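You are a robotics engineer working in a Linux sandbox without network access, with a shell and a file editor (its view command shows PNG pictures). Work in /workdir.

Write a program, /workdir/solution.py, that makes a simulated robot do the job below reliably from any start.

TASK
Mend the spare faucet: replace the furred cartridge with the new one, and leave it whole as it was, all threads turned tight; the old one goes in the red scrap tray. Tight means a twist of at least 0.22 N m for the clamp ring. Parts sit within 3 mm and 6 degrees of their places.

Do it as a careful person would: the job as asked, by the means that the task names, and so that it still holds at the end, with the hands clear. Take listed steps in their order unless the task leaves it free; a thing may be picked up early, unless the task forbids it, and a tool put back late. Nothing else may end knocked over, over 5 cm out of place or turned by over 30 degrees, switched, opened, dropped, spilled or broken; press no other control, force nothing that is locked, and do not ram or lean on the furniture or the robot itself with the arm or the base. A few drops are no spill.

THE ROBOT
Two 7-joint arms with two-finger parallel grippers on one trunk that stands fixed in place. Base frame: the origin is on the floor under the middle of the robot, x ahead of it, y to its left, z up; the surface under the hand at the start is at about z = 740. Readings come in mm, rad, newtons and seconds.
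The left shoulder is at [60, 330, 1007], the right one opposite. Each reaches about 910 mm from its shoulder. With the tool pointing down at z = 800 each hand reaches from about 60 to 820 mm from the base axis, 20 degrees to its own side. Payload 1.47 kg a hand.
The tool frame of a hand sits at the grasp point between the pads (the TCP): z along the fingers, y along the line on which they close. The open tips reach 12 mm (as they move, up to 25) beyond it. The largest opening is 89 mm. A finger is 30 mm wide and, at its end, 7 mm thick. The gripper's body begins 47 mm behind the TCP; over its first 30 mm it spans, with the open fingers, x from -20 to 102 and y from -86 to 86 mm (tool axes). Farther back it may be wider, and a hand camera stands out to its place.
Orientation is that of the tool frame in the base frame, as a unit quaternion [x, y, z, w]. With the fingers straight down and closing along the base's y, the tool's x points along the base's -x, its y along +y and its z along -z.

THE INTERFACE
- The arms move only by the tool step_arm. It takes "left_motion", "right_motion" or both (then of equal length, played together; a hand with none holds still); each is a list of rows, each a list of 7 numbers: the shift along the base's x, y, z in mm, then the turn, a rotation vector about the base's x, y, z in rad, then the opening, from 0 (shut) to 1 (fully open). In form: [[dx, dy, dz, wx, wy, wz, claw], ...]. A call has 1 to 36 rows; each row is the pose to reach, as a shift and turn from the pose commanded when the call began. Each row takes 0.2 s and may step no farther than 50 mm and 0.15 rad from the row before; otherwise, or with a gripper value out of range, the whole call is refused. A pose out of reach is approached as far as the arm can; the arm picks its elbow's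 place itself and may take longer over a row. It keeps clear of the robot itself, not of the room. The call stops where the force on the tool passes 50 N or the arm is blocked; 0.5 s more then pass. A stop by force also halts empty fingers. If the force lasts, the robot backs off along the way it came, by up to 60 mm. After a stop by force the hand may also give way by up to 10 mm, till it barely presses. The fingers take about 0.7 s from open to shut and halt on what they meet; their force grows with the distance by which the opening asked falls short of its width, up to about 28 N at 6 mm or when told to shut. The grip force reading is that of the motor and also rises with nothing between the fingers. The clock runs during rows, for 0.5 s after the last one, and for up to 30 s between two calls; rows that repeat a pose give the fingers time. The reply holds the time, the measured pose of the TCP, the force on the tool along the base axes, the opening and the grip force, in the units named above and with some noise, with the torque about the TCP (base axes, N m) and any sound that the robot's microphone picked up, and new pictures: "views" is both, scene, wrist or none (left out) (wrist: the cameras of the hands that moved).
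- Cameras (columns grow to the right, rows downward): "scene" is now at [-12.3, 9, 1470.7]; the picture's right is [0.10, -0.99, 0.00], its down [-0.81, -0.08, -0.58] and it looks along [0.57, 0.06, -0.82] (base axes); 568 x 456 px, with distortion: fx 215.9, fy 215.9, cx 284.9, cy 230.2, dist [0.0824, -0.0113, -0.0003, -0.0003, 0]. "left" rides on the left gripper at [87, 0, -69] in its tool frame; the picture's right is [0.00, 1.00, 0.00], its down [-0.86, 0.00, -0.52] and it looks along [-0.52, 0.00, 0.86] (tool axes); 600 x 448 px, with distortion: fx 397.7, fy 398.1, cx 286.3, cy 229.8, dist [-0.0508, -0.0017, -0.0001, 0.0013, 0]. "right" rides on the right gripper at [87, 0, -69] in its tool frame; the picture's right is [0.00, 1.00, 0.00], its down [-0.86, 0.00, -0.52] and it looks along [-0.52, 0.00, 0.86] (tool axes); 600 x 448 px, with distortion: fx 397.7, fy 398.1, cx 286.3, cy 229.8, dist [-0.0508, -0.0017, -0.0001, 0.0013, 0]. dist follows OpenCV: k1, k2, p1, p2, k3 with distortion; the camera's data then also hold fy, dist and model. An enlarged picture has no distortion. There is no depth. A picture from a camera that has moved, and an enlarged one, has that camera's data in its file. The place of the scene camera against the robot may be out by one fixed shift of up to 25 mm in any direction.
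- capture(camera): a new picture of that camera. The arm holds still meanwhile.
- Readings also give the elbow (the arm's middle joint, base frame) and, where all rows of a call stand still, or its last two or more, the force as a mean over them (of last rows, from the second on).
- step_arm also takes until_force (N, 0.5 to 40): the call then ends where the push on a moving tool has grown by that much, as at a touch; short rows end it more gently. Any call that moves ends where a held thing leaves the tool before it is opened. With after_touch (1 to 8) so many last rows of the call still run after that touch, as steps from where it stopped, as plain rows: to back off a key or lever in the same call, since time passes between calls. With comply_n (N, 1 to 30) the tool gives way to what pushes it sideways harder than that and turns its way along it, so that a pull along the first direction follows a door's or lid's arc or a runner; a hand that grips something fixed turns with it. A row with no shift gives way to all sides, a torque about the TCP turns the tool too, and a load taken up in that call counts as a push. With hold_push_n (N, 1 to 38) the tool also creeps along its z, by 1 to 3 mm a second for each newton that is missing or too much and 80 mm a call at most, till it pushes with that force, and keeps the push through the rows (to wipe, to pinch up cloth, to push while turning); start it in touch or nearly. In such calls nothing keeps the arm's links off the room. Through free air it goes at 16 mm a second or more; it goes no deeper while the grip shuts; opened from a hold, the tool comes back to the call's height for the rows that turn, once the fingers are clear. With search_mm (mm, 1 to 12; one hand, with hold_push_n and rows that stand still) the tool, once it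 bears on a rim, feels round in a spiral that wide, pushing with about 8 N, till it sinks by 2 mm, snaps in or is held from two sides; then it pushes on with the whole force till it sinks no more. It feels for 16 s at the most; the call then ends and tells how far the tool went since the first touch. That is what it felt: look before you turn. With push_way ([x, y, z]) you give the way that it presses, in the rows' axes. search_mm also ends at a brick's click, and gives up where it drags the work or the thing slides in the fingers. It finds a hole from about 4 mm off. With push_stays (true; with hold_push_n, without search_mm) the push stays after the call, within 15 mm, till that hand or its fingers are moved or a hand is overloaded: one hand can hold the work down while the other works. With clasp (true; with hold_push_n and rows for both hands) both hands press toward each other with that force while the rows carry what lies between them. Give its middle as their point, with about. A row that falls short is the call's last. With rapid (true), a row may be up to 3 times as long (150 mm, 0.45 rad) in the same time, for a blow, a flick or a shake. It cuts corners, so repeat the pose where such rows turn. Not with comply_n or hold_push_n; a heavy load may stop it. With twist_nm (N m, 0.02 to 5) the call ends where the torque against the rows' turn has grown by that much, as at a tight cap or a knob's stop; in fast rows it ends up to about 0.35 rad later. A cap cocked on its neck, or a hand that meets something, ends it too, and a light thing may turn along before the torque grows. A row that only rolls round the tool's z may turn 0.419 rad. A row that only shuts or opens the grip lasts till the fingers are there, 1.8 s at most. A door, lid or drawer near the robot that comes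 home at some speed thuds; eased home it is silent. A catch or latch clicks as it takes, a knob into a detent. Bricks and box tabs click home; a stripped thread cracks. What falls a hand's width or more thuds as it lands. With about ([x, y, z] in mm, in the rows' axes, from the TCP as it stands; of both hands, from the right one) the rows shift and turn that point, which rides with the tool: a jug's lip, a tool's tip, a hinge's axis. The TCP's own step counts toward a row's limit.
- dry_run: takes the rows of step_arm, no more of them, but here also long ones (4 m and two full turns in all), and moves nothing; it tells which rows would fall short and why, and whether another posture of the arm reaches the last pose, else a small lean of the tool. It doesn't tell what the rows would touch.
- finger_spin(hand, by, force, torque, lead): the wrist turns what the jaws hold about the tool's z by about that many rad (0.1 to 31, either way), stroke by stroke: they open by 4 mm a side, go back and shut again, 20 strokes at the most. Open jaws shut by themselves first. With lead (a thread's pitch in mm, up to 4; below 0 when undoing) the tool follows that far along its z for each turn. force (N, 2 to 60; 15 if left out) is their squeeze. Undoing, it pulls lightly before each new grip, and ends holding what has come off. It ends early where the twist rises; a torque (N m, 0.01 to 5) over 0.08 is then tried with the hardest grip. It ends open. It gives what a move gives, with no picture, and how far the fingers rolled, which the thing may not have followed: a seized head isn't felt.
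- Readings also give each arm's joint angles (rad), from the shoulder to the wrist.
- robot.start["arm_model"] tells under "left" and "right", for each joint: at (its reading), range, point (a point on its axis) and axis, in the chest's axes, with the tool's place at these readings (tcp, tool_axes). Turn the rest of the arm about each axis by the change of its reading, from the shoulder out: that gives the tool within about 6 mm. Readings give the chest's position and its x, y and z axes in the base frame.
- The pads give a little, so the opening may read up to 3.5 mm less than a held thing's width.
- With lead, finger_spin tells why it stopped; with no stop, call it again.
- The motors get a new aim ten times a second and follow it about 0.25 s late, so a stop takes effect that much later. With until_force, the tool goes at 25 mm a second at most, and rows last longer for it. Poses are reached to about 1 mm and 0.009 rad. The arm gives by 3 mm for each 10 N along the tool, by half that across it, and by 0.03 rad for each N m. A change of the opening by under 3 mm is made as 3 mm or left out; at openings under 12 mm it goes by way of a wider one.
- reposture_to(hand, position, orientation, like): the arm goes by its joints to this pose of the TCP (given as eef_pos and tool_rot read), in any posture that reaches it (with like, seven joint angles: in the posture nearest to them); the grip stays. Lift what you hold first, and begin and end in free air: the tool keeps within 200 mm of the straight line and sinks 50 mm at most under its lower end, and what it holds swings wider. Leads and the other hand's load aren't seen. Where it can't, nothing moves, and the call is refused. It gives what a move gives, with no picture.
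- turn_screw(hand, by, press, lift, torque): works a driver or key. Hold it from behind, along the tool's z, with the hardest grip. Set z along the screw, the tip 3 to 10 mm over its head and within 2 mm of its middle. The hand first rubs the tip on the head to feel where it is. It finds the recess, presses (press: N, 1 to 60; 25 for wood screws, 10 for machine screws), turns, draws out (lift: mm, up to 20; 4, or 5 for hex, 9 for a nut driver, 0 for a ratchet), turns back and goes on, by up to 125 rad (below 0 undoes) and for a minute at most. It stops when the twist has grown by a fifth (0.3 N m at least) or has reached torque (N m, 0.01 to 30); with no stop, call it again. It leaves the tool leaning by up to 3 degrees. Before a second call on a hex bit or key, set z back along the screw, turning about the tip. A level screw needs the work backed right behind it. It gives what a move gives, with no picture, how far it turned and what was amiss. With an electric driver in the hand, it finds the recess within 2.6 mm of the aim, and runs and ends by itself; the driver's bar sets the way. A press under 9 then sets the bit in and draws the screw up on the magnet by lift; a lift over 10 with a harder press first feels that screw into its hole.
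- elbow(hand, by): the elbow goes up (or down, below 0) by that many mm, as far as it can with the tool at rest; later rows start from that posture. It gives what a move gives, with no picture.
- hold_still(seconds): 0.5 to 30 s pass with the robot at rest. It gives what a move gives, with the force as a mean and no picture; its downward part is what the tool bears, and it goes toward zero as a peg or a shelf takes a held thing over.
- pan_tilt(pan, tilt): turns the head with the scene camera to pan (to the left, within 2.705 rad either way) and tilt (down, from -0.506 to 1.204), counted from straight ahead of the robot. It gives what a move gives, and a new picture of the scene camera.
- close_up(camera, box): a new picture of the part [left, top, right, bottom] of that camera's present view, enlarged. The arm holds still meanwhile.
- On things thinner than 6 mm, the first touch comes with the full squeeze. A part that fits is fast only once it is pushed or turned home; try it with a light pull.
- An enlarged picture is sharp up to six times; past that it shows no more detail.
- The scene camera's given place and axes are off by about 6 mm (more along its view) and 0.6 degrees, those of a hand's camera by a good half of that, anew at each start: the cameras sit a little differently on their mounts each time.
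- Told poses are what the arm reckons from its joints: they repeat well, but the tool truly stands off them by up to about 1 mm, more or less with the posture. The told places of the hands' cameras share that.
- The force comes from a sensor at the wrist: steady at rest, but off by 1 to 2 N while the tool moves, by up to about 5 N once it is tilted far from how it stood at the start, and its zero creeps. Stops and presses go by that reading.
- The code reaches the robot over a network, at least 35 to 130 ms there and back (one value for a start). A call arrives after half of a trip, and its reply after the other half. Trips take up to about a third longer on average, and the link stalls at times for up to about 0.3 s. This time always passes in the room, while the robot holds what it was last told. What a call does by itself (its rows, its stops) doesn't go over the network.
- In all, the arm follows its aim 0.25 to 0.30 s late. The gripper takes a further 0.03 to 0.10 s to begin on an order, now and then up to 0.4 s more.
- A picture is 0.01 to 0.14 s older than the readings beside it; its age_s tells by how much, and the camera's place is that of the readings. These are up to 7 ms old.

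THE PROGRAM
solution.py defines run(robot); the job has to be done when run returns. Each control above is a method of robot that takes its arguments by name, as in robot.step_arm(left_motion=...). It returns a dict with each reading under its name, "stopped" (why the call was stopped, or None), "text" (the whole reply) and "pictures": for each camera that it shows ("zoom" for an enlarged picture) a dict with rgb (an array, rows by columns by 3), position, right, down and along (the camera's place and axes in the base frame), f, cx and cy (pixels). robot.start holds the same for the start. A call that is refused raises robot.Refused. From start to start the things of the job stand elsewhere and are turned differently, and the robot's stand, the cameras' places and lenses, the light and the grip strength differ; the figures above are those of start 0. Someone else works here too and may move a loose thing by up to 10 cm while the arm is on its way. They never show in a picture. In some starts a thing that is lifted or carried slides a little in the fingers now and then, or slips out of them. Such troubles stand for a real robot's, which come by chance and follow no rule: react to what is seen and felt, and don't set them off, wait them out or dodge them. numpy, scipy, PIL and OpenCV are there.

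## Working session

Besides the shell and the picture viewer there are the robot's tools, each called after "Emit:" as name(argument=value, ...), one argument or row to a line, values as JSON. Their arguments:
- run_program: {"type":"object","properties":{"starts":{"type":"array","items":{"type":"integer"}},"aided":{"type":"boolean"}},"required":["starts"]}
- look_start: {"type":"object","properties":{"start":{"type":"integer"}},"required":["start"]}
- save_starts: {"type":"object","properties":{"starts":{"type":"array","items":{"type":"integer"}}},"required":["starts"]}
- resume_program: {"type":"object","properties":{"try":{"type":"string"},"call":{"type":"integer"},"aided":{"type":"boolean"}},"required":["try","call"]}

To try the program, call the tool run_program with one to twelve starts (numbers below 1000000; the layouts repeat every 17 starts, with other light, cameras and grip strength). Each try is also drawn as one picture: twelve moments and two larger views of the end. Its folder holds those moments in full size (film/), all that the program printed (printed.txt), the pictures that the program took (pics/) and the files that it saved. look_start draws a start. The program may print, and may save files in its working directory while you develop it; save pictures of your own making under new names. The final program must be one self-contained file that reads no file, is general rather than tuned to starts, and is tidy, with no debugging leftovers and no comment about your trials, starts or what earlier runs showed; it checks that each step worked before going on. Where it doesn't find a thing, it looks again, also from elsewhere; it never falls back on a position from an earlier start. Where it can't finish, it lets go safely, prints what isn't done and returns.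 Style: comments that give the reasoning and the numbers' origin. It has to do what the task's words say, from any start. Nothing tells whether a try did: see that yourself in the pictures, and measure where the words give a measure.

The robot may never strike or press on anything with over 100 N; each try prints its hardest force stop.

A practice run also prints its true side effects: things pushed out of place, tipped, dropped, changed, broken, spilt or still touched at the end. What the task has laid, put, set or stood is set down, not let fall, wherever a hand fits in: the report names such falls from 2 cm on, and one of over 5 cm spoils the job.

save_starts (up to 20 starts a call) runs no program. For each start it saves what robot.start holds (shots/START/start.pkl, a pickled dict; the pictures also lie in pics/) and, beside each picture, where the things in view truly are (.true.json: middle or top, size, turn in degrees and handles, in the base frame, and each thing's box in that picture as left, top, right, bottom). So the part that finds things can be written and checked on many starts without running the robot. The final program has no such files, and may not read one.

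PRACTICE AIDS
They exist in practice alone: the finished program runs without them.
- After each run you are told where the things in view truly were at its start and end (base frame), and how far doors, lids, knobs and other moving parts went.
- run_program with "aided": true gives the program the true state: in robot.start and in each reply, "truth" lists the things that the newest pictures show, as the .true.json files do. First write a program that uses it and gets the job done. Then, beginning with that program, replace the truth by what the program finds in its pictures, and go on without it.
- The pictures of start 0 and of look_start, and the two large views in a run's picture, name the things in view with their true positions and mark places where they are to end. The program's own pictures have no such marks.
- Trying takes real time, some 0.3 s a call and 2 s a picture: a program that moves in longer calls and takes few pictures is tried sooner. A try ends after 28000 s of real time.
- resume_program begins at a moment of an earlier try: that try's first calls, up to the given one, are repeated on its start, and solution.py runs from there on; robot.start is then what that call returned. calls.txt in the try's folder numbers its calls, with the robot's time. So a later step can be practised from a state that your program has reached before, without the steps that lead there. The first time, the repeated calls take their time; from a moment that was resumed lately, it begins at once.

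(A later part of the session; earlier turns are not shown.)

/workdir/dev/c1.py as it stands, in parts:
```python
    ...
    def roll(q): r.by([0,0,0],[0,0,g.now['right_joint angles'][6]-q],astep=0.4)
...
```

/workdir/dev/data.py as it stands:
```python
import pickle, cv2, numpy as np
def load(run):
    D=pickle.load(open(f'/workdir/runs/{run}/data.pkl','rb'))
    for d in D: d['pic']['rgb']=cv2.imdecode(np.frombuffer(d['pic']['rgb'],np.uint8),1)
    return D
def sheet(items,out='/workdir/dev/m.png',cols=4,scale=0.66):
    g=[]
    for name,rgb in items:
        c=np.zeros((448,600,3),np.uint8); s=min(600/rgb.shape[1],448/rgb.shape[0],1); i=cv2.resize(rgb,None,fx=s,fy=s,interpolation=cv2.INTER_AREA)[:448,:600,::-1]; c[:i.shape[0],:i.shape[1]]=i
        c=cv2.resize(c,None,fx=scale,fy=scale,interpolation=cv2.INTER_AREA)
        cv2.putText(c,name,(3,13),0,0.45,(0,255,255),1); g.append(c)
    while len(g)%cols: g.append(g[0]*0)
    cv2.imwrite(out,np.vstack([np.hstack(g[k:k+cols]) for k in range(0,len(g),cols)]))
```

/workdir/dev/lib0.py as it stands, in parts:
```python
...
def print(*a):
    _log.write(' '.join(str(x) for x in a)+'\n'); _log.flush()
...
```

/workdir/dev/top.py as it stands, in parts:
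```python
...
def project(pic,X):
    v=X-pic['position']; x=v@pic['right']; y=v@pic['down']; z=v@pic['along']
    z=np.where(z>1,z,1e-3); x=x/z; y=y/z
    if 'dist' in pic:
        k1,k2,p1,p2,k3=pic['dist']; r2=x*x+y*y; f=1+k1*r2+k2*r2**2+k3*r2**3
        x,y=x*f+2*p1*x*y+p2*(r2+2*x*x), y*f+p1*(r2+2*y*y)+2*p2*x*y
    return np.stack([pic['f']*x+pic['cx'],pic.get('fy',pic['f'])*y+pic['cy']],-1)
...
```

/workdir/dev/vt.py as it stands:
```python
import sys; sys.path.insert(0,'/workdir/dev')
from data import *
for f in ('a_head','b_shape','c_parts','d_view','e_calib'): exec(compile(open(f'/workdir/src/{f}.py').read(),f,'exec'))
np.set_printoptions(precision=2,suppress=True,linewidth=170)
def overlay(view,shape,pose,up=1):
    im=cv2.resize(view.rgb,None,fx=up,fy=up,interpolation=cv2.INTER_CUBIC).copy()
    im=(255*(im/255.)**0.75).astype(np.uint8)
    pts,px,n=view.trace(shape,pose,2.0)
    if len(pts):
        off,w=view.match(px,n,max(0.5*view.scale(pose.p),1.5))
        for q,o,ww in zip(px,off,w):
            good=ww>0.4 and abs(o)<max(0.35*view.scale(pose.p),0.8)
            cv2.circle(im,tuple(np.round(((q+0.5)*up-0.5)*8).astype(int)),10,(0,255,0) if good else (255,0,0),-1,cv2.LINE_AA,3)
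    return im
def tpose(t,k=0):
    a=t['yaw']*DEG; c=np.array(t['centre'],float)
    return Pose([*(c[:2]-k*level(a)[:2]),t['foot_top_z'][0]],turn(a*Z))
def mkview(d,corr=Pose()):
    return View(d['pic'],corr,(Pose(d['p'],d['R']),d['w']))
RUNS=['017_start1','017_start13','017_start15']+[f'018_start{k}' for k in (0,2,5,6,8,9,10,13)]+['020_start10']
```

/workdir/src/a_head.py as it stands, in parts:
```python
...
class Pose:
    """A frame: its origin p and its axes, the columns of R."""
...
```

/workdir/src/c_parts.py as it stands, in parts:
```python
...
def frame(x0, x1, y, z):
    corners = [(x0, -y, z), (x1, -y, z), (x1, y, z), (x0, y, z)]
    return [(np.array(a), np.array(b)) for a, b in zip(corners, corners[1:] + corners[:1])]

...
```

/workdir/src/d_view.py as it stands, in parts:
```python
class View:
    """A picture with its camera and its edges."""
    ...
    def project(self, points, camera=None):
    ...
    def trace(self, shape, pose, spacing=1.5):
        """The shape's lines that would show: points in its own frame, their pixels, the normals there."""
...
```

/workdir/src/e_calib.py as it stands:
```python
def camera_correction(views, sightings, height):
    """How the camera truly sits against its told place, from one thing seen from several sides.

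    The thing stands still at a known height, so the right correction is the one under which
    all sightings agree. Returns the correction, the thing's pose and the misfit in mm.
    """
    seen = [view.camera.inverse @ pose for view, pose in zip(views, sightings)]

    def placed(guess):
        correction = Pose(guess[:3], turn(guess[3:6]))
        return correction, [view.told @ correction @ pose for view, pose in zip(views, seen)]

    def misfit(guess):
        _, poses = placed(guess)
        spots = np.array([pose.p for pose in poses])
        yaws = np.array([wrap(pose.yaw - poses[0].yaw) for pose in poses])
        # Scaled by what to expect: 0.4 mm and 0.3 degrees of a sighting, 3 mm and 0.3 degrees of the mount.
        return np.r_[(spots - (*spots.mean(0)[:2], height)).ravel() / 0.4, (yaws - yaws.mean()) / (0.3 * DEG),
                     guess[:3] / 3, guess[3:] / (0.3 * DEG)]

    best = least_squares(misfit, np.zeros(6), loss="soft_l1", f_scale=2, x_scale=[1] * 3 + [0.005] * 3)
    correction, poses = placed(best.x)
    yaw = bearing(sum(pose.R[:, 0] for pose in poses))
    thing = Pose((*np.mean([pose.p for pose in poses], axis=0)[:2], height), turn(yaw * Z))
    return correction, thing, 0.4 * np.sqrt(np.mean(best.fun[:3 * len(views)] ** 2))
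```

View /workdir/dev/m.png

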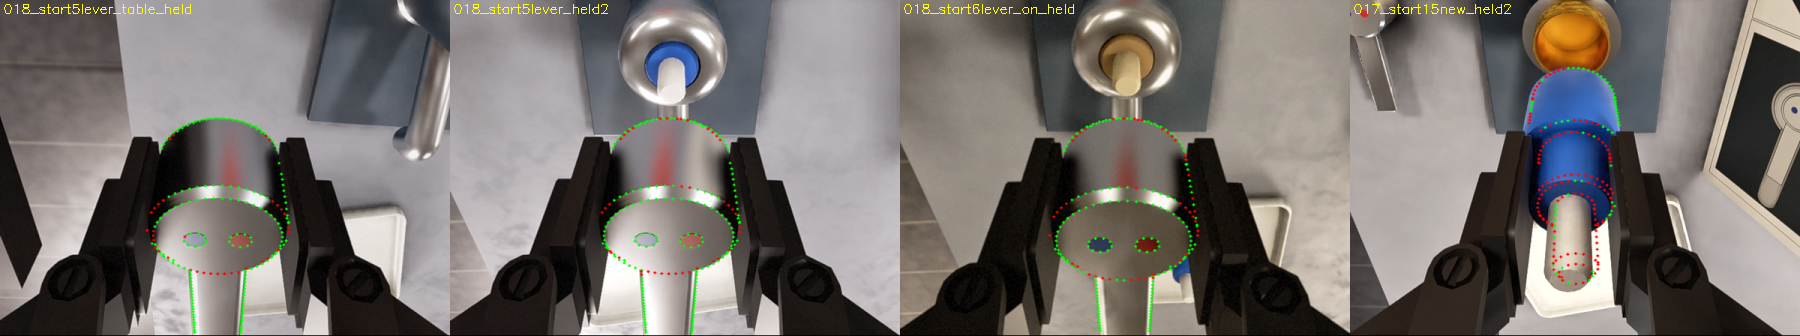

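```bash
cd /workdir; cat > dev/t6.py <<'E'
exec(open('/workdir/dev/vt.py').read())
C=pickle.load(open('/workdir/dev/corr.pkl','rb'))
J={'lever_table':(LEVER,'faucet lever',33),'dome_table':(DOME,'dome cover',0),'ring_table':(RING,'clamp ring',0),'new_tray':(CARTRIDGE,'new cartridge',0),'old_table':(CARTRIDGE,'furred cartridge',0)}
ALL={run:load(run) for run in RUNS[:-1]}
for tag,(shape,name,k) in J.items():
  out=[]
  for run in ALL:
    for d in ALL[run]:
        if d['tag']!=tag: continue
        v=mkview(d,Pose(*C[run])); pts,px,n=v.trace(shape,tpose(d['truth'][name],k))
        m=np.zeros(v.rgb.shape[:2],np.uint8); cv2.fillConvexPoly(m,cv2.convexHull(px.astype(np.int32)),1)
        hsv=cv2.cvtColor(cv2.GaussianBlur(v.rgb,(0,0),2),cv2.COLOR_RGB2HSV)[m>0]; sat=(hsv[:,1]>110)&(hsv[:,2]>35)
        out.append(f"{sat.mean():.2f}:{np.percentile(hsv[sat,0],[5,50,95]).astype(int) if sat.sum()>20 else ''}")
  print(tag,*out)
for s in range(17):
    d=pickle.load(open(f'shots/{s}/start.pkl','rb')); v=View(d['pictures']['scene'])
    import json; T={t['name']:t for t in (lambda j:j if isinstance(j,list) else j['things'])(json.load(open([f'shots/{s}/pics/'+f for f in __import__('os').listdir(f'shots/{s}/pics') if 'scene' in f and 'true' in f][0])))}
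    hsv=cv2.cvtColor(v.rgb,cv2.COLOR_RGB2HSV); o=[]
    for n in ('red scrap tray','new cartridge'):
        if n in T:
            u=v.project(np.array(T[n]['centre'],float)).astype(int); w=hsv[u[1]-8:u[1]+9,u[0]-8:u[0]+9].reshape(-1,3); w=w[w[:,1]>110]; o.append((len(w),np.median(w,0) if len(w) else None))
    print(s,o,[ (T[n]['centre'][:2],T[n]['yaw']) for n in ('spare faucet','faucet leaflet') if n in T])
E
python3 dev/t6.py
```

```text
lever_table 0.03:[  0   2 115] 0.03:[  1   5 114] 0.03:[  0 113 179] 0.00: 0.03:[  0   2 115] 0.03:[  0   2 115] 0.03:[  1   3 114] 0.03:[  0   2 114] 0.03:[  1   2 114] 0.03:[  1   4 113]
dome_table 0.00: 0.01:[11 14 16] 0.00: 0.00: 0.00:[13 14 15] 0.01:[13 15 17] 0.00:[14 16 17] 0.00:[10 11 12] 0.00: 0.00:[16 16 17]
ring_table 0.71:[16 18 18] 0.73:[15 17 17] 0.74:[16 18 18] 0.73:[17 18 19] 0.74:[16 18 18] 0.77:[15 17 17] 0.76:[15 17 17] 0.71:[17 18 19] 0.77:[17 18 18]
new_tray 0.60:[111 111 114] 0.56:[110 110 112] 0.57:[110 111 113] 0.61:[111 112 114] 0.58:[111 111 113] 0.54:[109 110 112] 0.56:[110 111 114] 0.61:[111 111 113] 0.57:[110 111 112]
old_table 0.81:[15 16 18] 0.92:[14 15 18] 0.87:[14 15 17] 0.79:[15 16 18] 0.92:[13 15 18] 0.92:[15 16 19] 0.94:[14 15 17] 0.78:[15 16 18] 0.90:[15 16 19]
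0 [(289, array([  3., 195., 203.])), (66, array([113. , 192.5,  72. ]))] [([504.0, -70.0], -104.0), ([777.0, 7.0], -81.0)]
1 [(98, array([112. , 203.5,  75. ]))] [([538.0, -4.0], -65.0)]
2 [(60, array([113., 222.,  74.]))] [([630.0, -94.0], -91.0)]
3 [(289, array([  3., 209., 182.])), (58, array([112., 215.,  43.]))] [([584.0, -50.0], -81.0)]
4 [(289, array([  3., 212., 181.])), (109, array([113., 186.,  67.]))] [([609.0, -63.0], -83.0)]
5 [(289, array([  2., 195., 183.])), (45, array([112., 204.,  95.]))] [([552.0, -102.0], -93.0)]
6 [(79, array([111., 201.,  68.]))] [([637.0, -112.0], -94.0)]
7 [(84, array([112., 211.,  64.]))] [([479.0, -39.0], -95.0)]
8 [(36, array([111. , 206.5,  62. ]))] [([535.0, 3.0], -77.0)]
9 [(272, array([  3., 182., 201.])), (54, array([112.5, 197.5,  73. ]))] [([662.0, -97.0], -89.0)]
10 [(289, array([  2., 188., 168.])), (67, array([113., 227.,  59.]))] [([527.0, -178.0], -104.0)]
11 [(289, array([  2., 189., 192.])), (112, array([113., 206.,  55.]))] [([631.0, -7.0], -89.0)]
12 [(45, array([112., 199.,  84.]))] [([616.0, -164.0], -91.0)]
13 [(64, array([111., 207., 109.]))] [([677.0, -117.0], -89.0)]
14 [(289, array([  2., 199., 154.])), (57, array([114., 208.,  55.]))] [([605.0, -43.0], -89.0)]
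15 [(289, array([  3., 198., 133.])), (91, array([113., 218.,  41.]))] [([506.0, -87.0], -89.0)]
16 [(289, array([  3., 189., 194.])), (54, array([112. , 199.5,  75. ]))] [([453.0, -99.0], -104.0)]
```

```bash
cd /workdir; rm src/*; cat > src/a_head.py <<'E'
"""Replaces the cartridge of the spare faucet.

The right hand takes off lever, dome cover, clamp ring and furred cartridge and stands them on the
table, the left hand carries the furred cartridge to the red tray, and the right hand builds the
faucet up again round the new one.

Everything is found by laying line models of the things over the edges in the hand cameras'
pictures: before each grasp, again in the fingers, and once more in its seat. A part that was
moved or has slipped is searched for; if it no longer stands upright, it is passed from the right
hand to the left in such a way that the left can stand it up.

Lengths are in mm, angles in rad, forces in N.
"""
from dataclasses import dataclass, field
from functools import cached_property, lru_cache

import cv2
import numpy as np
from scipy.optimize import least_squares
from scipy.spatial.transform import Rotation

X, Y, Z = AXES = np.eye(3)
DEG = np.pi / 180


class Setback(Exception):
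    """A step failed in a way that another attempt can mend."""


class Stuck(Exception):
    """The job can't go on."""


# ---------------------------------------------------------------------------------------- geometry

def turn(vector):
    """Rotation matrix of a rotation vector."""
    return Rotation.from_rotvec(vector).as_matrix()


def swing(a, b):
    """Rotation vector of the least turn that takes the unit vector a to b."""
    axis = np.cross(a, b)
    return axis * np.arctan2(np.linalg.norm(axis), np.dot(a, b)) / (np.linalg.norm(axis) + 1e-12)


def wrap(angle):
    return (angle + np.pi) % (2 * np.pi) - np.pi


def level(angle):
    """Level unit vectors at these angles from x."""
    return np.stack([np.cos(angle), np.sin(angle), 0 * angle], axis=-1)


def bearing(vector):
    return np.arctan2(vector[1], vector[0])


def apart(a, b):
    """Distance seen from above."""
    return np.linalg.norm(np.asarray(a)[..., :2] - np.asarray(b)[..., :2], axis=-1)


def spread(low, high, step):
    """Evenly spaced values from low to high, at most a step apart."""
    return np.linspace(low, high, int(np.ceil((high - low) / step)) + 1)


def grid(xs, ys, zs):
    return np.stack(np.meshgrid(xs, ys, zs, indexing="ij"), axis=-1).reshape(-1, 3).astype(float)


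class Pose:
    """A frame: its origin p and its axes, the columns of R."""

    def __init__(self, p=(0, 0, 0), R=AXES):
        self.p, self.R = np.array(p, float), np.array(R, float)

    def __call__(self, points):
        return np.asarray(points) @ self.R.T + self.p

    def __matmul__(self, other):
        return Pose(self(other.p), self.R @ other.R)

    @property
    def inverse(self):
        return Pose(-self.p @ self.R, self.R.T)

    @property
    def yaw(self):
        return bearing(self.R[:, 0])

    @property
    def tilt(self):
        return np.arccos(np.clip(self.R[2, 2], -1, 1))

    def moved(self, shift=(0, 0, 0), spin=(0, 0, 0), about=(0, 0, 0)):
        """Shifted along the outer frame's axes and turned about them, round a point of its own."""
        R = turn(spin) @ self.R
        return Pose(self(about) - R @ about + shift, R)


def facing(heading):
    """Tool axes with the fingers down and the camera looking along the heading."""
    return turn(heading * Z) @ np.diag([-1.0, 1.0, -1.0])


def attitude(R):
    """Splits tool axes into a heading and the rotation vector that then tips the fingers from straight down."""
    tip = swing(-Z, R[:, 2])
    return bearing(-turn(-tip) @ R[:, 0]), tip

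E
cat > src/b_shape.py <<'E'

# ------------------------------------------------------------------------------------------ shapes

def box_surface(low, high, step=2.0):
    points = grid(*(spread(a, b, step) for a, b in zip(low, high)))
    return points[np.any((points == low) | (points == high), axis=1)]


def rectangle(x0, x1, y, z, corner=0):
    """The sides of a level rectangle, without its rounded corners; the one at x0 comes last."""
    return [((x0 + corner, -y, z), (x1 - corner, -y, z)), ((x0 + corner, y, z), (x1 - corner, y, z)),
            ((x1, corner - y, z), (x1, y - corner, z)), ((x0, corner - y, z), (x0, y - corner, z))]


@dataclass(eq=False)
class Shape:
    """Solids of revolution about z and boxes, with the lines that show on them."""

    sections: list = field(default_factory=list)   # closed outlines of (radius, height), anticlockwise
    circles: list = field(default_factory=list)    # (radius, height) of creases
    shoulders: list = field(default_factory=list)  # (radius, height, rounding): centre line of a rounded top edge
    boxes: list = field(default_factory=list)      # opposite corners
    lines: list = field(default_factory=list)      # ends of straight edges
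    dots: list = field(default_factory=list)       # (centre, radius) of level marks

    def topped(self, other, height):
        """This shape with another one standing on its axis at that height."""
        up = height * Z
        return Shape(self.sections + [np.add(s, (0, height)) for s in other.sections],
                     self.circles + [(r, h + height) for r, h in other.circles],
                     self.shoulders + [(r, h + height, k) for r, h, k in other.shoulders],
                     self.boxes + [box + up for box in other.boxes],
                     self.lines + [line + up for line in other.lines],
                     self.dots + [(centre + up, r) for centre, r in other.dots])

    def rims(self):
        """Each straight piece of the sections, as (radius, height) of both its ends."""
        return [ends for s in self.sections for ends in zip(np.array(s, float), np.roll(s, -1, axis=0))]

    @cached_property
    def cloud(self):
        """Points of the surface, 2 mm apart."""
        points = [box_surface(*box) for box in self.boxes]
        for a, b in self.rims():
            for r, h in np.linspace(a, b, int(np.linalg.norm(b - a) / 2) + 1, endpoint=False):
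                points.append(r * level(spread(0, 2 * np.pi, 2 / max(r, 1))) + h * Z)
        return np.vstack(points)

    @cached_property
    def middle(self):
        return (self.cloud.min(axis=0) + self.cloud.max(axis=0)) / 2

    @cached_property
    def radius(self):
        return np.linalg.norm(self.cloud - self.middle, axis=1).max()

    @cached_property
    def raster(self):
        """The cross-section at 4 cells per mm, shrunk by 0.5 mm so that no line hides itself."""
        raster = np.zeros((640, 160), np.uint8)
        for section in self.sections:
            cv2.fillPoly(raster, [np.round(4 * np.add(section, (0, 2))).astype(np.int32)], 1)
        return cv2.erode(raster, np.ones((5, 5), np.uint8)) > 0

    def contains(self, points):
        rows = (4 * (points[..., 2] + 2) + 0.5).astype(int).clip(0, 639)
        columns = (4 * np.hypot(points[..., 0], points[..., 1]) + 0.5).astype(int).clip(0, 159)
        inside = self.raster[rows, columns]
        for low, high in self.boxes:
            inside |= np.all((points > np.add(low, 0.5)) & (points < np.add(high, -0.5)), axis=-1)
        return inside

    def outline(self, eye, spacing):
        """Points and directions of the creases and contours that an eye at this place sees."""
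        points, ways = [], []
        for centre, r in [(h * Z, r) for r, h in self.circles] + self.dots:
            angles = spread(0, 2 * np.pi, min(spacing / r, 0.8))[1:]
            points.append(r * level(angles) + centre)
            ways.append(level(angles + np.pi / 2))
        for r, h, rounding in self.shoulders:
            # A rounded edge shows a contour where its normal is square to the line of sight.
            out = level(spread(0, 2 * np.pi, spacing / (r + rounding))[1:])
            across, up = out @ eye - r, eye[2] - h
            rise = np.arctan2(up, across) - np.sign(up) * np.arccos(rounding / np.hypot(across, up))
            rim = out * (r + rounding * np.cos(rise))[:, None] + np.outer(h + rounding * np.sin(rise), Z)
            real = (rise > 0) & (rise < np.pi / 2)
            points.append(rim[real])
            ways.append((np.roll(rim, -1, axis=0) - np.roll(rim, 1, axis=0))[real])
        lines = list(self.lines)
        for (r, h0), (r1, h1) in self.rims():
            if r == r1 and h1 - h0 > 4 and np.hypot(*eye[:2]) > r:  # an outer wall is grazed on both sides
                for out in r * level(bearing(eye) + np.arccos(r / np.hypot(*eye[:2])) * np.array([-1, 1])):
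                    lines.append((out + h0 * Z, out + h1 * Z))
        for a, b in lines:
            way = np.subtract(b, a)
            count = max(1, round(np.linalg.norm(way) / spacing))
            points.append(a + np.outer((np.arange(count) + 0.5) / count, way))
            ways.append(np.tile(way, (count, 1)))
        points, ways = np.vstack(points), np.vstack(ways)
        sight = (eye - points) / np.linalg.norm(eye - points, axis=1, keepdims=True)
        steps = np.r_[1:30:0.8, 30:130:2.0]
        seen = ~self.contains(points[:, None] + steps[:, None] * sight[:, None]).any(axis=1)
        return points[seen], ways[seen] / np.linalg.norm(ways[seen], axis=1, keepdims=True)


# The things' dimensions, measured in calibrated pictures. Each has its origin in the middle of its
# foot; the faucet's spout and the lever's arm point along x.
BODY = Shape([[(0, 12), (30, 12), (30, 17), (27, 20), (27, 88), (20, 88), (20, 100), (19, 100), (19, 66), (0, 66)]],
             circles=[(30, 17), (27, 20), (27, 88), (20, 100), (19, 100)],
             boxes=[((-55, -70, 0), (125, 70, 11.8)), ((20, -10, 48), (112, 10, 76))],  # plate and spout
             lines=rectangle(-55, 125, 70, 12))
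CARTRIDGE = Shape([[(0, 0), (16.5, 0), (17.5, 1), (17.5, 35), (12.5, 35), (12.5, 54.5), (11.5, 56), (6, 56), (6, 76),
                    (4.5, 78), (0, 78)]],
                  circles=[(17.5, 1), (17.5, 35), (12.5, 35), (12.5, 54.5), (11.5, 56), (6, 56), (6, 76), (4.5, 78)])
RING = Shape([[(20, 0), (23.5, 0), (23.5, 16), (13.1, 16), (13.1, 11), (20, 11)]],
             circles=[(23.5, 16), (13.1, 16), (13.1, 11), (23.5, 0), (20, 0)])
DOME = Shape([[(25, 0), (27, 0), (27, 20), (26.2, 24.2), (23.8, 27.8), (20.2, 30.2), (16, 31), (13.5, 31), (13.5, 27.5),
               (24.5, 21)]],
             circles=[(13.5, 31), (13.5, 27.5), (25, 0), (27, 0), (24.5, 21)], shoulders=[(16, 20, 11)])
LEVER = Shape([[(7.7, 0), (18, 0), (19, 1), (19, 26), (17, 28), (0, 28), (0, 20), (6.5, 20), (6.5, 2)]],
              circles=[(17, 28), (19, 25.8), (19, 1), (18, 0), (7.7, 0)],
              boxes=[((15, -8.8, 17.5), (85, 8.8, 24.5))],
              lines=rectangle(18, 84.5, 8.5, 24)[:3] + rectangle(18, 84.5, 8.5, 18)[:3],
              dots=[((0, 6, 28.2), 3), ((0, -6, 28.2), 3)])
TRAY = Shape(boxes=[((-67, -77, 0), (67, 77, 4)), ((-70, -80, 0), (-67, 80, 30)), ((67, -80, 0), (70, 80, 30)),
                    ((-70, -80, 0), (70, -77, 30)), ((-70, 77, 0), (70, 80, 30))],
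             lines=rectangle(-70, 70, 80, 30, corner=14))


def tip_reach(opening):
    """How far the finger tips stand beyond the TCP; measured by touch, as they shut along arcs."""
    return np.interp(opening, (0, 12, 26, 38, 46, 54, 70, 89), (24.3, 25.3, 25, 24.5, 23.4, 22.3, 18.7, 12.2))


@lru_cache(maxsize=None)
def finger_cloud(opening):
    """Both fingers in the tool frame: 30 mm wide, 7 mm thick at the tip and thicker toward the knuckle."""
    x, out, back = box_surface((-15, 0, 0), (15, 8, 50)).T
    finger = np.c_[x, opening / 2 + out * (1 + back / 30), tip_reach(opening) - back]
    return np.vstack([finger, finger * (1, -1, 1)])


# The rest of the hand, from the robot's description: linkage and body, then camera and wrist.
PALM = np.vstack([box_surface((-16, -86, -77), (16, 86, -30), 6), box_surface((-20, -60, -77), (102, 60, -47), 6),
                  box_surface((-50, -55, -200), (110, 55, -77), 8)])

E
cat > src/d_view.py <<'E'

# ------------------------------------------------------------------------------------------ vision

class View:
    """A picture with its camera and its edges."""

    def __init__(self, picture, correction=Pose()):
        self.rgb = np.ascontiguousarray(picture["rgb"])
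        self.size = np.array(self.rgb.shape[1::-1])
        self.told = Pose(picture["position"], np.column_stack([picture[k] for k in ("right", "down", "along")]))
        self.camera = self.told @ correction
        self.f = np.array([picture["f"], picture.get("fy", picture["f"])])
        self.centre = np.array([picture["cx"], picture["cy"]])
        self.dist = np.array(picture.get("dist", np.zeros(5)), float)
        self.depth = np.full(self.size[::-1] // 4 + 1, 1e4, np.float32)  # of known things, per 4 x 4 pixels
        smooth = cv2.GaussianBlur(self.rgb.astype(np.float32), (0, 0), 1.0)
        gx, gy = (cv2.Sobel(smooth, cv2.CV_32F, *order, scale=1 / 8) for order in ((1, 0), (0, 1)))
        # Edge power, and edge direction as a doubled angle, since chrome may be lighter or darker than its ground.
        self.edges = np.dstack([(gx * gx + gy * gy).mean(2), (gx * gx - gy * gy).mean(2), (2 * gx * gy).mean(2)])
        # Most of a picture is smooth, so its median power is that of the grain.
        self.grain = 4 * max(float(np.median(self.edges[..., 0])), 0.1)
        self.fields = {}

    def project(self, points):
        local = self.camera.inverse(points)
        xy = local[..., :2] / np.maximum(local[..., 2:], 1)
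        if self.dist.any():
            k1, k2, p1, p2, k3 = self.dist
            x, y = np.moveaxis(xy.clip(-1.6, 1.6), -1, 0)
            r2 = x * x + y * y
            radial = 1 + r2 * (k1 + r2 * (k2 + r2 * k3))
            xy = np.stack([x * radial + 2 * p1 * x * y + p2 * (r2 + 2 * x * x),
                           y * radial + p1 * (r2 + 2 * y * y) + 2 * p2 * x * y], axis=-1)
        return xy * self.f + self.centre

    def sample(self, image, points):
        """The values of an image of this view at a 2-D array of points."""
        return cv2.remap(image, self.project(points).astype(np.float32), None, cv2.INTER_LINEAR)

    def scale(self, point):
        """Pixels per mm at this place."""
        return self.f[0] / max(self.camera.inverse(point)[2], 1)

    def cells(self, points):
        """Which points lie in the picture, with their depth cells and their depths."""
        pixels = self.project(points)
        inside = np.all((pixels > 2) & (pixels < self.size - 3), axis=1)
        return inside, tuple((pixels[inside] / 4).astype(int).T[::-1]), self.camera.inverse(points[inside])[:, 2]

    def hide(self, cloud):
        """Notes a known thing, so that no lines are expected behind it."""
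        inside, cells, depths = self.cells(cloud)
        if inside.any():
            depth = np.full_like(self.depth, 1e4)
            np.minimum.at(depth, cells, depths)
            gap = 2 * int(0.3 * self.f[0] / depths.min() + 0.7) + 1  # closes the 2 mm between the points
            self.depth = np.minimum(self.depth, cv2.erode(depth, np.ones((gap, gap), np.uint8)))

    def trace(self, shape, pose, spacing=1.5):
        """The shape's lines that would show: points in its own frame, their pixels, and the normals there."""
        points, ways = shape.outline(pose.inverse(self.camera.p), spacing)
        inside, cells, depths = self.cells(pose(points))
        shown = np.flatnonzero(inside)[depths < self.depth[cells] + 8]  # what rests on a thing isn't behind it
        points, ways = points[shown], ways[shown]
        pixels = self.project(pose(points))
        along = self.project(pose(points + 0.1 * ways)) - pixels
        return points, pixels, along[:, ::-1] * (1, -1) / (np.linalg.norm(along, axis=1, keepdims=True) + 1e-9)

    def field(self, blur):
        """Edge directions, all clear edges counting the same, spread over so many pixels."""
        blur = max(round(2 * blur), 1) / 2
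        if blur not in self.fields:
            power = self.edges[..., :1]
            # Less the power round about, sharp lines are left; soft shadows and reflections drop out.
            sharp = np.maximum(1 - 0.7 * cv2.GaussianBlur(power, (0, 0), 3)[..., None] / (power + 1e-6), 0)
            self.fields[blur] = cv2.GaussianBlur(self.edges[..., 1:] * sharp / (power + self.grain), (0, 0), blur)
        return self.fields[blur]

    def match(self, pixels, normals, reach):
        """For each point of a line, the offset in pixels to the best edge within reach, and that edge's clarity."""
        steps = np.arange(-np.ceil(reach) - 1, np.ceil(reach) + 1.1, 0.5)
        spots = (pixels[:, None] + steps[:, None] * normals[:, None]).astype(np.float32)
        power, cos2, sin2 = np.moveaxis(cv2.remap(self.edges, spots, None, cv2.INTER_CUBIC), -1, 0)
        nx, ny = normals.T[..., None]
        across = cos2 * (nx * nx - ny * ny) + sin2 * 2 * nx * ny
        before, here, after, power = across[:, :-2], across[:, 1:-1], across[:, 2:], np.abs(power[:, 1:-1])
        clarity = np.where((here > before) & (here >= after) & (here > 0.6 * power), here / (power + self.grain), 0)
        offset = steps[1:-1] + 0.25 * (before - after) / np.minimum(before - 2 * here + after, -1e-9)
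        best = np.argmax(clarity * np.maximum(here, 0) ** 0.15 * np.exp(-(steps[1:-1] / reach) ** 2), axis=1)
        rows = np.arange(len(pixels))
        return offset[rows, best].clip(steps[0], steps[-1]), clarity[rows, best]

    def share_of(self, hue, shape, pose):
        """How much of the shape's picture has this hue, or for None any strong colour."""
        points = pose(shape.cloud[::7])
        inside, cells, depths = self.cells(points)
        shown = points[inside][depths < self.depth[cells] + 8]
        return coloured(self.sample(self.rgb, shown[None]), hue).mean() if len(shown) else 0.0


def coloured(rgb, hue):
    """Where a picture is strongly coloured, within 6 of this hue (of 180), or in any hue for None."""
    h, s, v = np.moveaxis(cv2.cvtColor(rgb, cv2.COLOR_RGB2HSV).astype(int), -1, 0)
    strong = (s > 110) & (v > 25)  # table, plate and chrome stay below this under any light
    return strong if hue is None else strong & (np.abs((h - hue + 90) % 180 - 90) <= 6)


def scan(view, shape, pose, shifts, pitch):
    """How well the shape's lines lie on edges for each of these shifts, which are a pitch apart."""
    points, _, normals = view.trace(shape, pose, max(2.0, 1.2 * pitch))
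    if len(points) < 12:
        return np.zeros(len(shifts))
    found = view.sample(view.field(0.55 * pitch * view.scale(pose.p)), pose(points) + shifts[:, None])
    nx, ny = normals.T
    return (found[..., 0] @ (nx * nx - ny * ny) + found[..., 1] @ (2 * nx * ny)) / np.sqrt(len(points))


@dataclass
class Sighting:
    pose: Pose
    quality: float = 0.0  # the share of the expected lines that lie on an edge
    count: int = 0        # points on those lines

    @property
    def weight(self):
        """Evidence beyond what clutter gives by chance, which is about a fifth of the lines."""
        return (self.quality - 0.2) * np.sqrt(self.count)


def fit(view, shape, pose, shifts, spins):
    """Pulls the shape's lines onto the edges, moving it only along and about the given axes."""
    shifts, spins = np.reshape(shifts, (-1, 3)), np.reshape(spins, (-1, 3)) / 30  # a unit moves a rim by about 1 mm
    units = np.eye(len(shifts) + len(spins))

    def changed(step):
        return pose.moved(step[:len(shifts)] @ shifts, step[len(shifts):] @ spins, shape.middle)

    for reach in (2.0, 2.0, 1.4, 1.0, 0.7, 0.5):
        points, pixels, normals = view.trace(shape, pose)
        if len(points) < 30:
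            return Sighting(pose)
        scale = view.scale(pose(shape.middle))
        offsets, clarity = view.match(pixels, normals, max(reach * scale, 1.5))
        slopes = np.transpose([((view.project(changed(0.1 * unit)(points)) - pixels) * normals).sum(1) for unit in units])
        slopes, misses, step = 10 * slopes / scale, offsets / scale, np.zeros(len(units))
        for _ in range(6):  # least squares that gives up on points which don't agree with the rest
            trust = clarity / (1 + ((misses - slopes @ step) / (0.4 * reach)) ** 2) ** 2
            step = np.linalg.solve(slopes.T * trust @ slopes + 0.2 * units, slopes.T * trust @ misses)
        pose = changed(step)
    on_edge = np.exp(-((misses - slopes @ step) / max(0.35, 0.8 / scale)) ** 4)
    return Sighting(pose, float(np.mean(clarity * on_edge)), len(points))


def peaks(view, shape, poses, shifts, pitch, count):
    """The best few of these poses and shifts, no two of them in the same place."""
    scores = np.array([scan(view, shape, pose, shifts, pitch) for pose in poses])
    found = []
    while len(found) < count and scores.max() > 0:
        which, where = np.unravel_index(scores.argmax(), scores.shape)
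        found.append(poses[which].moved(shifts[where]))
        scores[:, np.linalg.norm(shifts - shifts[where], axis=1) < 2.5 * pitch] = 0
    return found


def settle(view, shape, pose, pitch, depth, spins):
    """Turns a rough pose into a sighting. With no depth to search, the shape stays at its height."""
    sideways = spread(-pitch, pitch, 0.8)
    shifts = grid(sideways, sideways, [0])
    if depth:
        sight = pose(shape.middle) - view.camera.p
        shifts = grid(sideways, sideways, spread(-depth, depth, 3)) @ turn(swing(-Z, sight / np.linalg.norm(sight))).T
    variants = [pose.moved(spin=a * DEG * Z, about=shape.middle) for a in ((-2, 0, 2) if shape.lines else (0,))]
    start = (peaks(view, shape, variants, shifts, 0.8, 1) or [pose])[0]
    return fit(view, shape, start, AXES if depth else AXES[:2], spins)


def camera_correction(views, poses, height):
    """How the camera truly sits against its told place, from one thing seen from several sides.

    The thing stands still at a known height, so the right correction is the one under which all
    sightings agree. Returns the correction and the misfit that is left, in mm.
    """
    seen = [view.camera.inverse @ pose for view, pose in zip(views, poses)]

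    def misfit(guess):
        placed = [view.told @ Pose(guess[:3], turn(guess[3:])) @ pose for view, pose in zip(views, seen)]
        spots = np.array([pose.p for pose in placed])
        yaws = np.array([wrap(pose.yaw - placed[0].yaw) for pose in placed])
        # Scaled by what to expect: 0.4 mm and 0.3 degrees of a sighting, 3 mm and 0.3 degrees of the mount.
        return np.r_[(spots - (*spots.mean(axis=0)[:2], height)).ravel() / 0.4, (yaws - yaws.mean()) / (0.3 * DEG),
                     guess[:3] / 3, guess[3:] / (0.3 * DEG)]

    best = least_squares(misfit, np.zeros(6), x_scale=[1] * 3 + [0.005] * 3)
    return Pose(best.x[:3], turn(best.x[3:])), 0.4 * np.sqrt(np.mean(best.fun[:3 * len(views)] ** 2))

E
cat > src/f_hand.py <<'E'

# ------------------------------------------------------------------------------------ things, hands

@dataclass(eq=False)
class Thing:
    name: str
    shape: Shape
    hue: int = None          # of 180; None for grey things and chrome
    rests: tuple = (AXES,)   # the ways in which it can lie on a table
    width: float = 0         # between the fingers, in the grasp by which it is mounted
    tips: float = 2          # height of the finger tips over its foot in that grasp
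    seat: float = 0          # height of its foot over the faucet's, when it is home
    proud: float = 0         # how far over that it comes to rest before it is fastened
    pose: Pose = None        # where it was last seen at rest, if it should still be there
    spot: np.ndarray = None  # where to begin a search for it

    @property
    def round(self):
        return not self.shape.lines

    def grasp(self, heading=0.0):
        """The tool's pose in the part's frame for the grasp by which it is mounted."""
        return Pose((self.tips + tip_reach(self.width)) * Z, facing(heading))


ON_FOOT, ON_TOP, ON_SIDE = AXES, turn(np.pi * X), turn(np.pi / 2 * Y)
# On its side, the lever's arm slopes down from the 19 mm hub to its 9 mm half width in 85 mm: by 7 degrees.
LEVER_RESTS = (ON_FOOT, ON_TOP) + tuple(turn(7 * DEG * Y) @ turn(side * np.pi / 2 * X) for side in (-1, 1))
RED, BRASS, BLUE = 2, 16, 112


class Link:
    """The robot, with its latest readings."""

    def __init__(self, robot):
        self.robot, self.now = robot, robot.start

    def __call__(self, control, **arguments):
        reply = getattr(self.robot, control)(**arguments)
        if "left_eef_pos" in reply:
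            self.now = reply
        return reply


class Hand:
    def __init__(self, link, side):
        self.link, self.side = link, side
        self.sign = 1 if side == "left" else -1
        self.shoulder = np.add(link.now["chest position"], link.now["arm_model"][side]["point"][0])
        self.heading_at_rest = self.sign * np.pi / 2
        self.claw = 1.0
        self.part, self.held = None, None  # what it holds, and that part's pose in the tool frame
        self.lens = View(link.now["pictures"][side])
        self.mount = self.pose.inverse @ self.lens.camera
        self.correction = Pose()
        self.doubt = 9.0  # mm by which the camera's told place may be out, until it is calibrated

    def reading(self, name):
        return self.link.now[f"{self.side}_{name}"]

    @property
    def pose(self):
        return Pose(self.reading("eef_pos"), Rotation.from_quat(self.reading("tool_rot")).as_matrix())

    @property
    def opening(self):
        return self.reading("gripper_width")

    @property
    def winding(self):
        """The heading, counted through whole turns: the last joint reads about -2.5 rad at heading 0."""
        rough = self.sign * (self.reading("joint angles")[6] + 2.5)
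        return rough + wrap(attitude(self.pose.R)[0] - rough)

    def wound(self, heading):
        """This heading as the wrist would take it: within half a turn of the middle of its range."""
        return self.sign * 145 * DEG + wrap(heading - self.sign * 145 * DEG)

    def can_face(self, heading):
        """The last joint's range is 175 degrees either way; the rest is left for the arm's own posture."""
        return abs(self.wound(heading) - self.sign * 145 * DEG) < 152 * DEG

    def overreach(self, point):
        """How far out of reach a point is with the fingers down; the wrist is 247 over the TCP and 76 aside."""
        rise = point[2] + 247 - self.shoulder[2]
        return apart(point, self.shoulder) - 76 - np.sqrt(max(635 ** 2 - rise ** 2, 0))

    def cloud(self, opening=None):
        """Points of the hand in the tool frame."""
        return np.vstack([finger_cloud(round(self.opening if opening is None else opening))[::3], PALM])

    def path(self, goal, step):
        """Poses on the straight way to the goal, with the wrist going round on the side that it can."""
        start = self.pose
        (heading, tip), (_, first_tip) = attitude(goal.R), attitude(start.R)
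        first, last = self.winding, self.wound(heading)
        angle = abs(last - first) + np.linalg.norm(tip - first_tip)
        count = int(max(np.linalg.norm(goal.p - start.p) / step, angle / 0.14)) + 1  # a row may turn by 0.15
        return [Pose(start.p + s * (goal.p - start.p),
                     turn(first_tip + s * (tip - first_tip)) @ facing(first + s * (last - first)))
                for s in np.arange(1, count + 1) / count]

    def play(self, steps, **options):
        """Runs rows of shift and turn. Tells whether one of the options' stops ended them."""
        rows = [[*map(float, step), self.claw] for step in steps]
        stopped = self.link("step_arm", **{self.side + "_motion": rows}, **options)["stopped"] or ""
        if self.part and ("left the tool" in stopped or self.opening < 3):
            self.part.spot, self.part = (self.pose @ self.held)(self.part.shape.middle), None
            raise Setback("it slipped out of the fingers")
        if stopped and not options:
            raise Setback(f"the {self.side} hand was {stopped}")
        return bool(stopped)

    def follow(self, poses, **options):
        while poses:
            start = self.pose
            count = 20 if np.trace(poses[0].R.T @ poses[-1].R) < 2.9 or len(poses) > 36 else 36  # under half a turn
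            if self.play([np.r_[pose.p - start.p, Rotation.from_matrix(pose.R @ start.R.T).as_rotvec()]
                          for pose in poses[:count]], **options):
                return True
            poses = poses[count:]
        return False

    def move(self, goal, step=None, **options):
        """Goes straight to a pose, more gently with a part in the fingers."""
        return self.follow(self.path(goal, step or (22 if self.part else 40)), **options)

    def lower(self, goal, beyond, fast=8):
        """Goes down to the goal and at most so far beyond, until something is touched.

        A stop takes 0.25 s, so the last stretch is made at 7.5 mm/s, which adds only about 6 N.
        """
        slow = [goal.moved(-s * Z) for s in spread(-6, beyond, 1.5)]
        return self.follow(self.path(slow[0], fast) + slow[1:], until_force=3.5)

    def spin(self, angle, rise=0.0, step=0.4, **options):
        """Rolls about the upright, anticlockwise from above."""
        count = int(abs(angle) / step) + 1
        return self.play([(0, 0, rise * s, 0, 0, angle * s) for s in np.arange(1, count + 1) / count], **options)

    def open(self, opening):
        self.part, self.claw = None, float(min(opening / 89, 1))
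        self.play(np.zeros((2, 6)))

    def look(self, point, radius):
        """An enlarged picture of a ball round this point, with the fingers and what they hold noted."""
        self.lens.camera = self.pose @ self.mount
        half = max(radius * self.lens.scale(point), 38) * np.array([4 / 3, 1])  # sharp up to six times
        half = np.minimum(half, self.lens.size / 2)
        centre = self.lens.project(point).clip(half, self.lens.size - half)
        box = [int(round(edge)) for edge in (*(centre - half), *(centre + half))]
        view = View(self.link("close_up", camera=self.side, box=box)["pictures"]["zoom"], self.correction)
        view.hide(self.pose(finger_cloud(round(self.opening))))
        return view

E
cat > dev/vt.py <<'E'
import sys; sys.path.insert(0,'/workdir/dev')
from data import *
import glob
for f in sorted(glob.glob('/workdir/src/*.py')): exec(compile(open(f).read(),f,'exec'))
np.set_printoptions(precision=2,suppress=True,linewidth=170)
def overlay(view,shape,pose,up=1,im=None):
    if im is None:
        im=cv2.resize(view.rgb,None,fx=up,fy=up,interpolation=cv2.INTER_CUBIC).copy()
        im=(255*(im/255.)**0.75).astype(np.uint8)
    pts,px,n=view.trace(shape,pose,2.0)
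    if len(pts):
        off,w=view.match(px,n,max(0.5*view.scale(pose.p),1.5))
        for q,o,ww in zip(px,off,w):
            good=ww>0.4 and abs(o)<max(0.35*view.scale(pose.p),0.8)
            cv2.circle(im,tuple(np.round(((q+0.5)*up-0.5)*8).astype(int)),10,(0,255,0) if good else (255,0,0),-1,cv2.LINE_AA,3)
    return im
def tpose(t,k=0):
    a=t['yaw']*DEG; c=np.array(t['centre'],float)
    return Pose([*(c[:2]-k*level(a)[:2]),t['foot_top_z'][0]],turn(a*Z))
def mkview(d,corr=Pose()):
    v=View(d['pic'],corr); v.hide(Pose(d['p'],d['R'])(finger_cloud(round(d['w'])))); return v
RUNS=['017_start1','017_start13','017_start15']+[f'018_start{k}' for k in (0,2,5,6,8,9,10,13)]+['020_start10']
E
cat > dev/t7.py <<'E'
exec(open('/workdir/dev/vt.py').read())
items=[]
for run in RUNS[:-1]:
    d=[d for d in load(run) if d['tag']=='scene'][0]
    items.append((run,d['pic']['rgb']))
sheet(items,cols=4,scale=0.75)
E
python3 dev/t7.py
```

```text
(no output)
```

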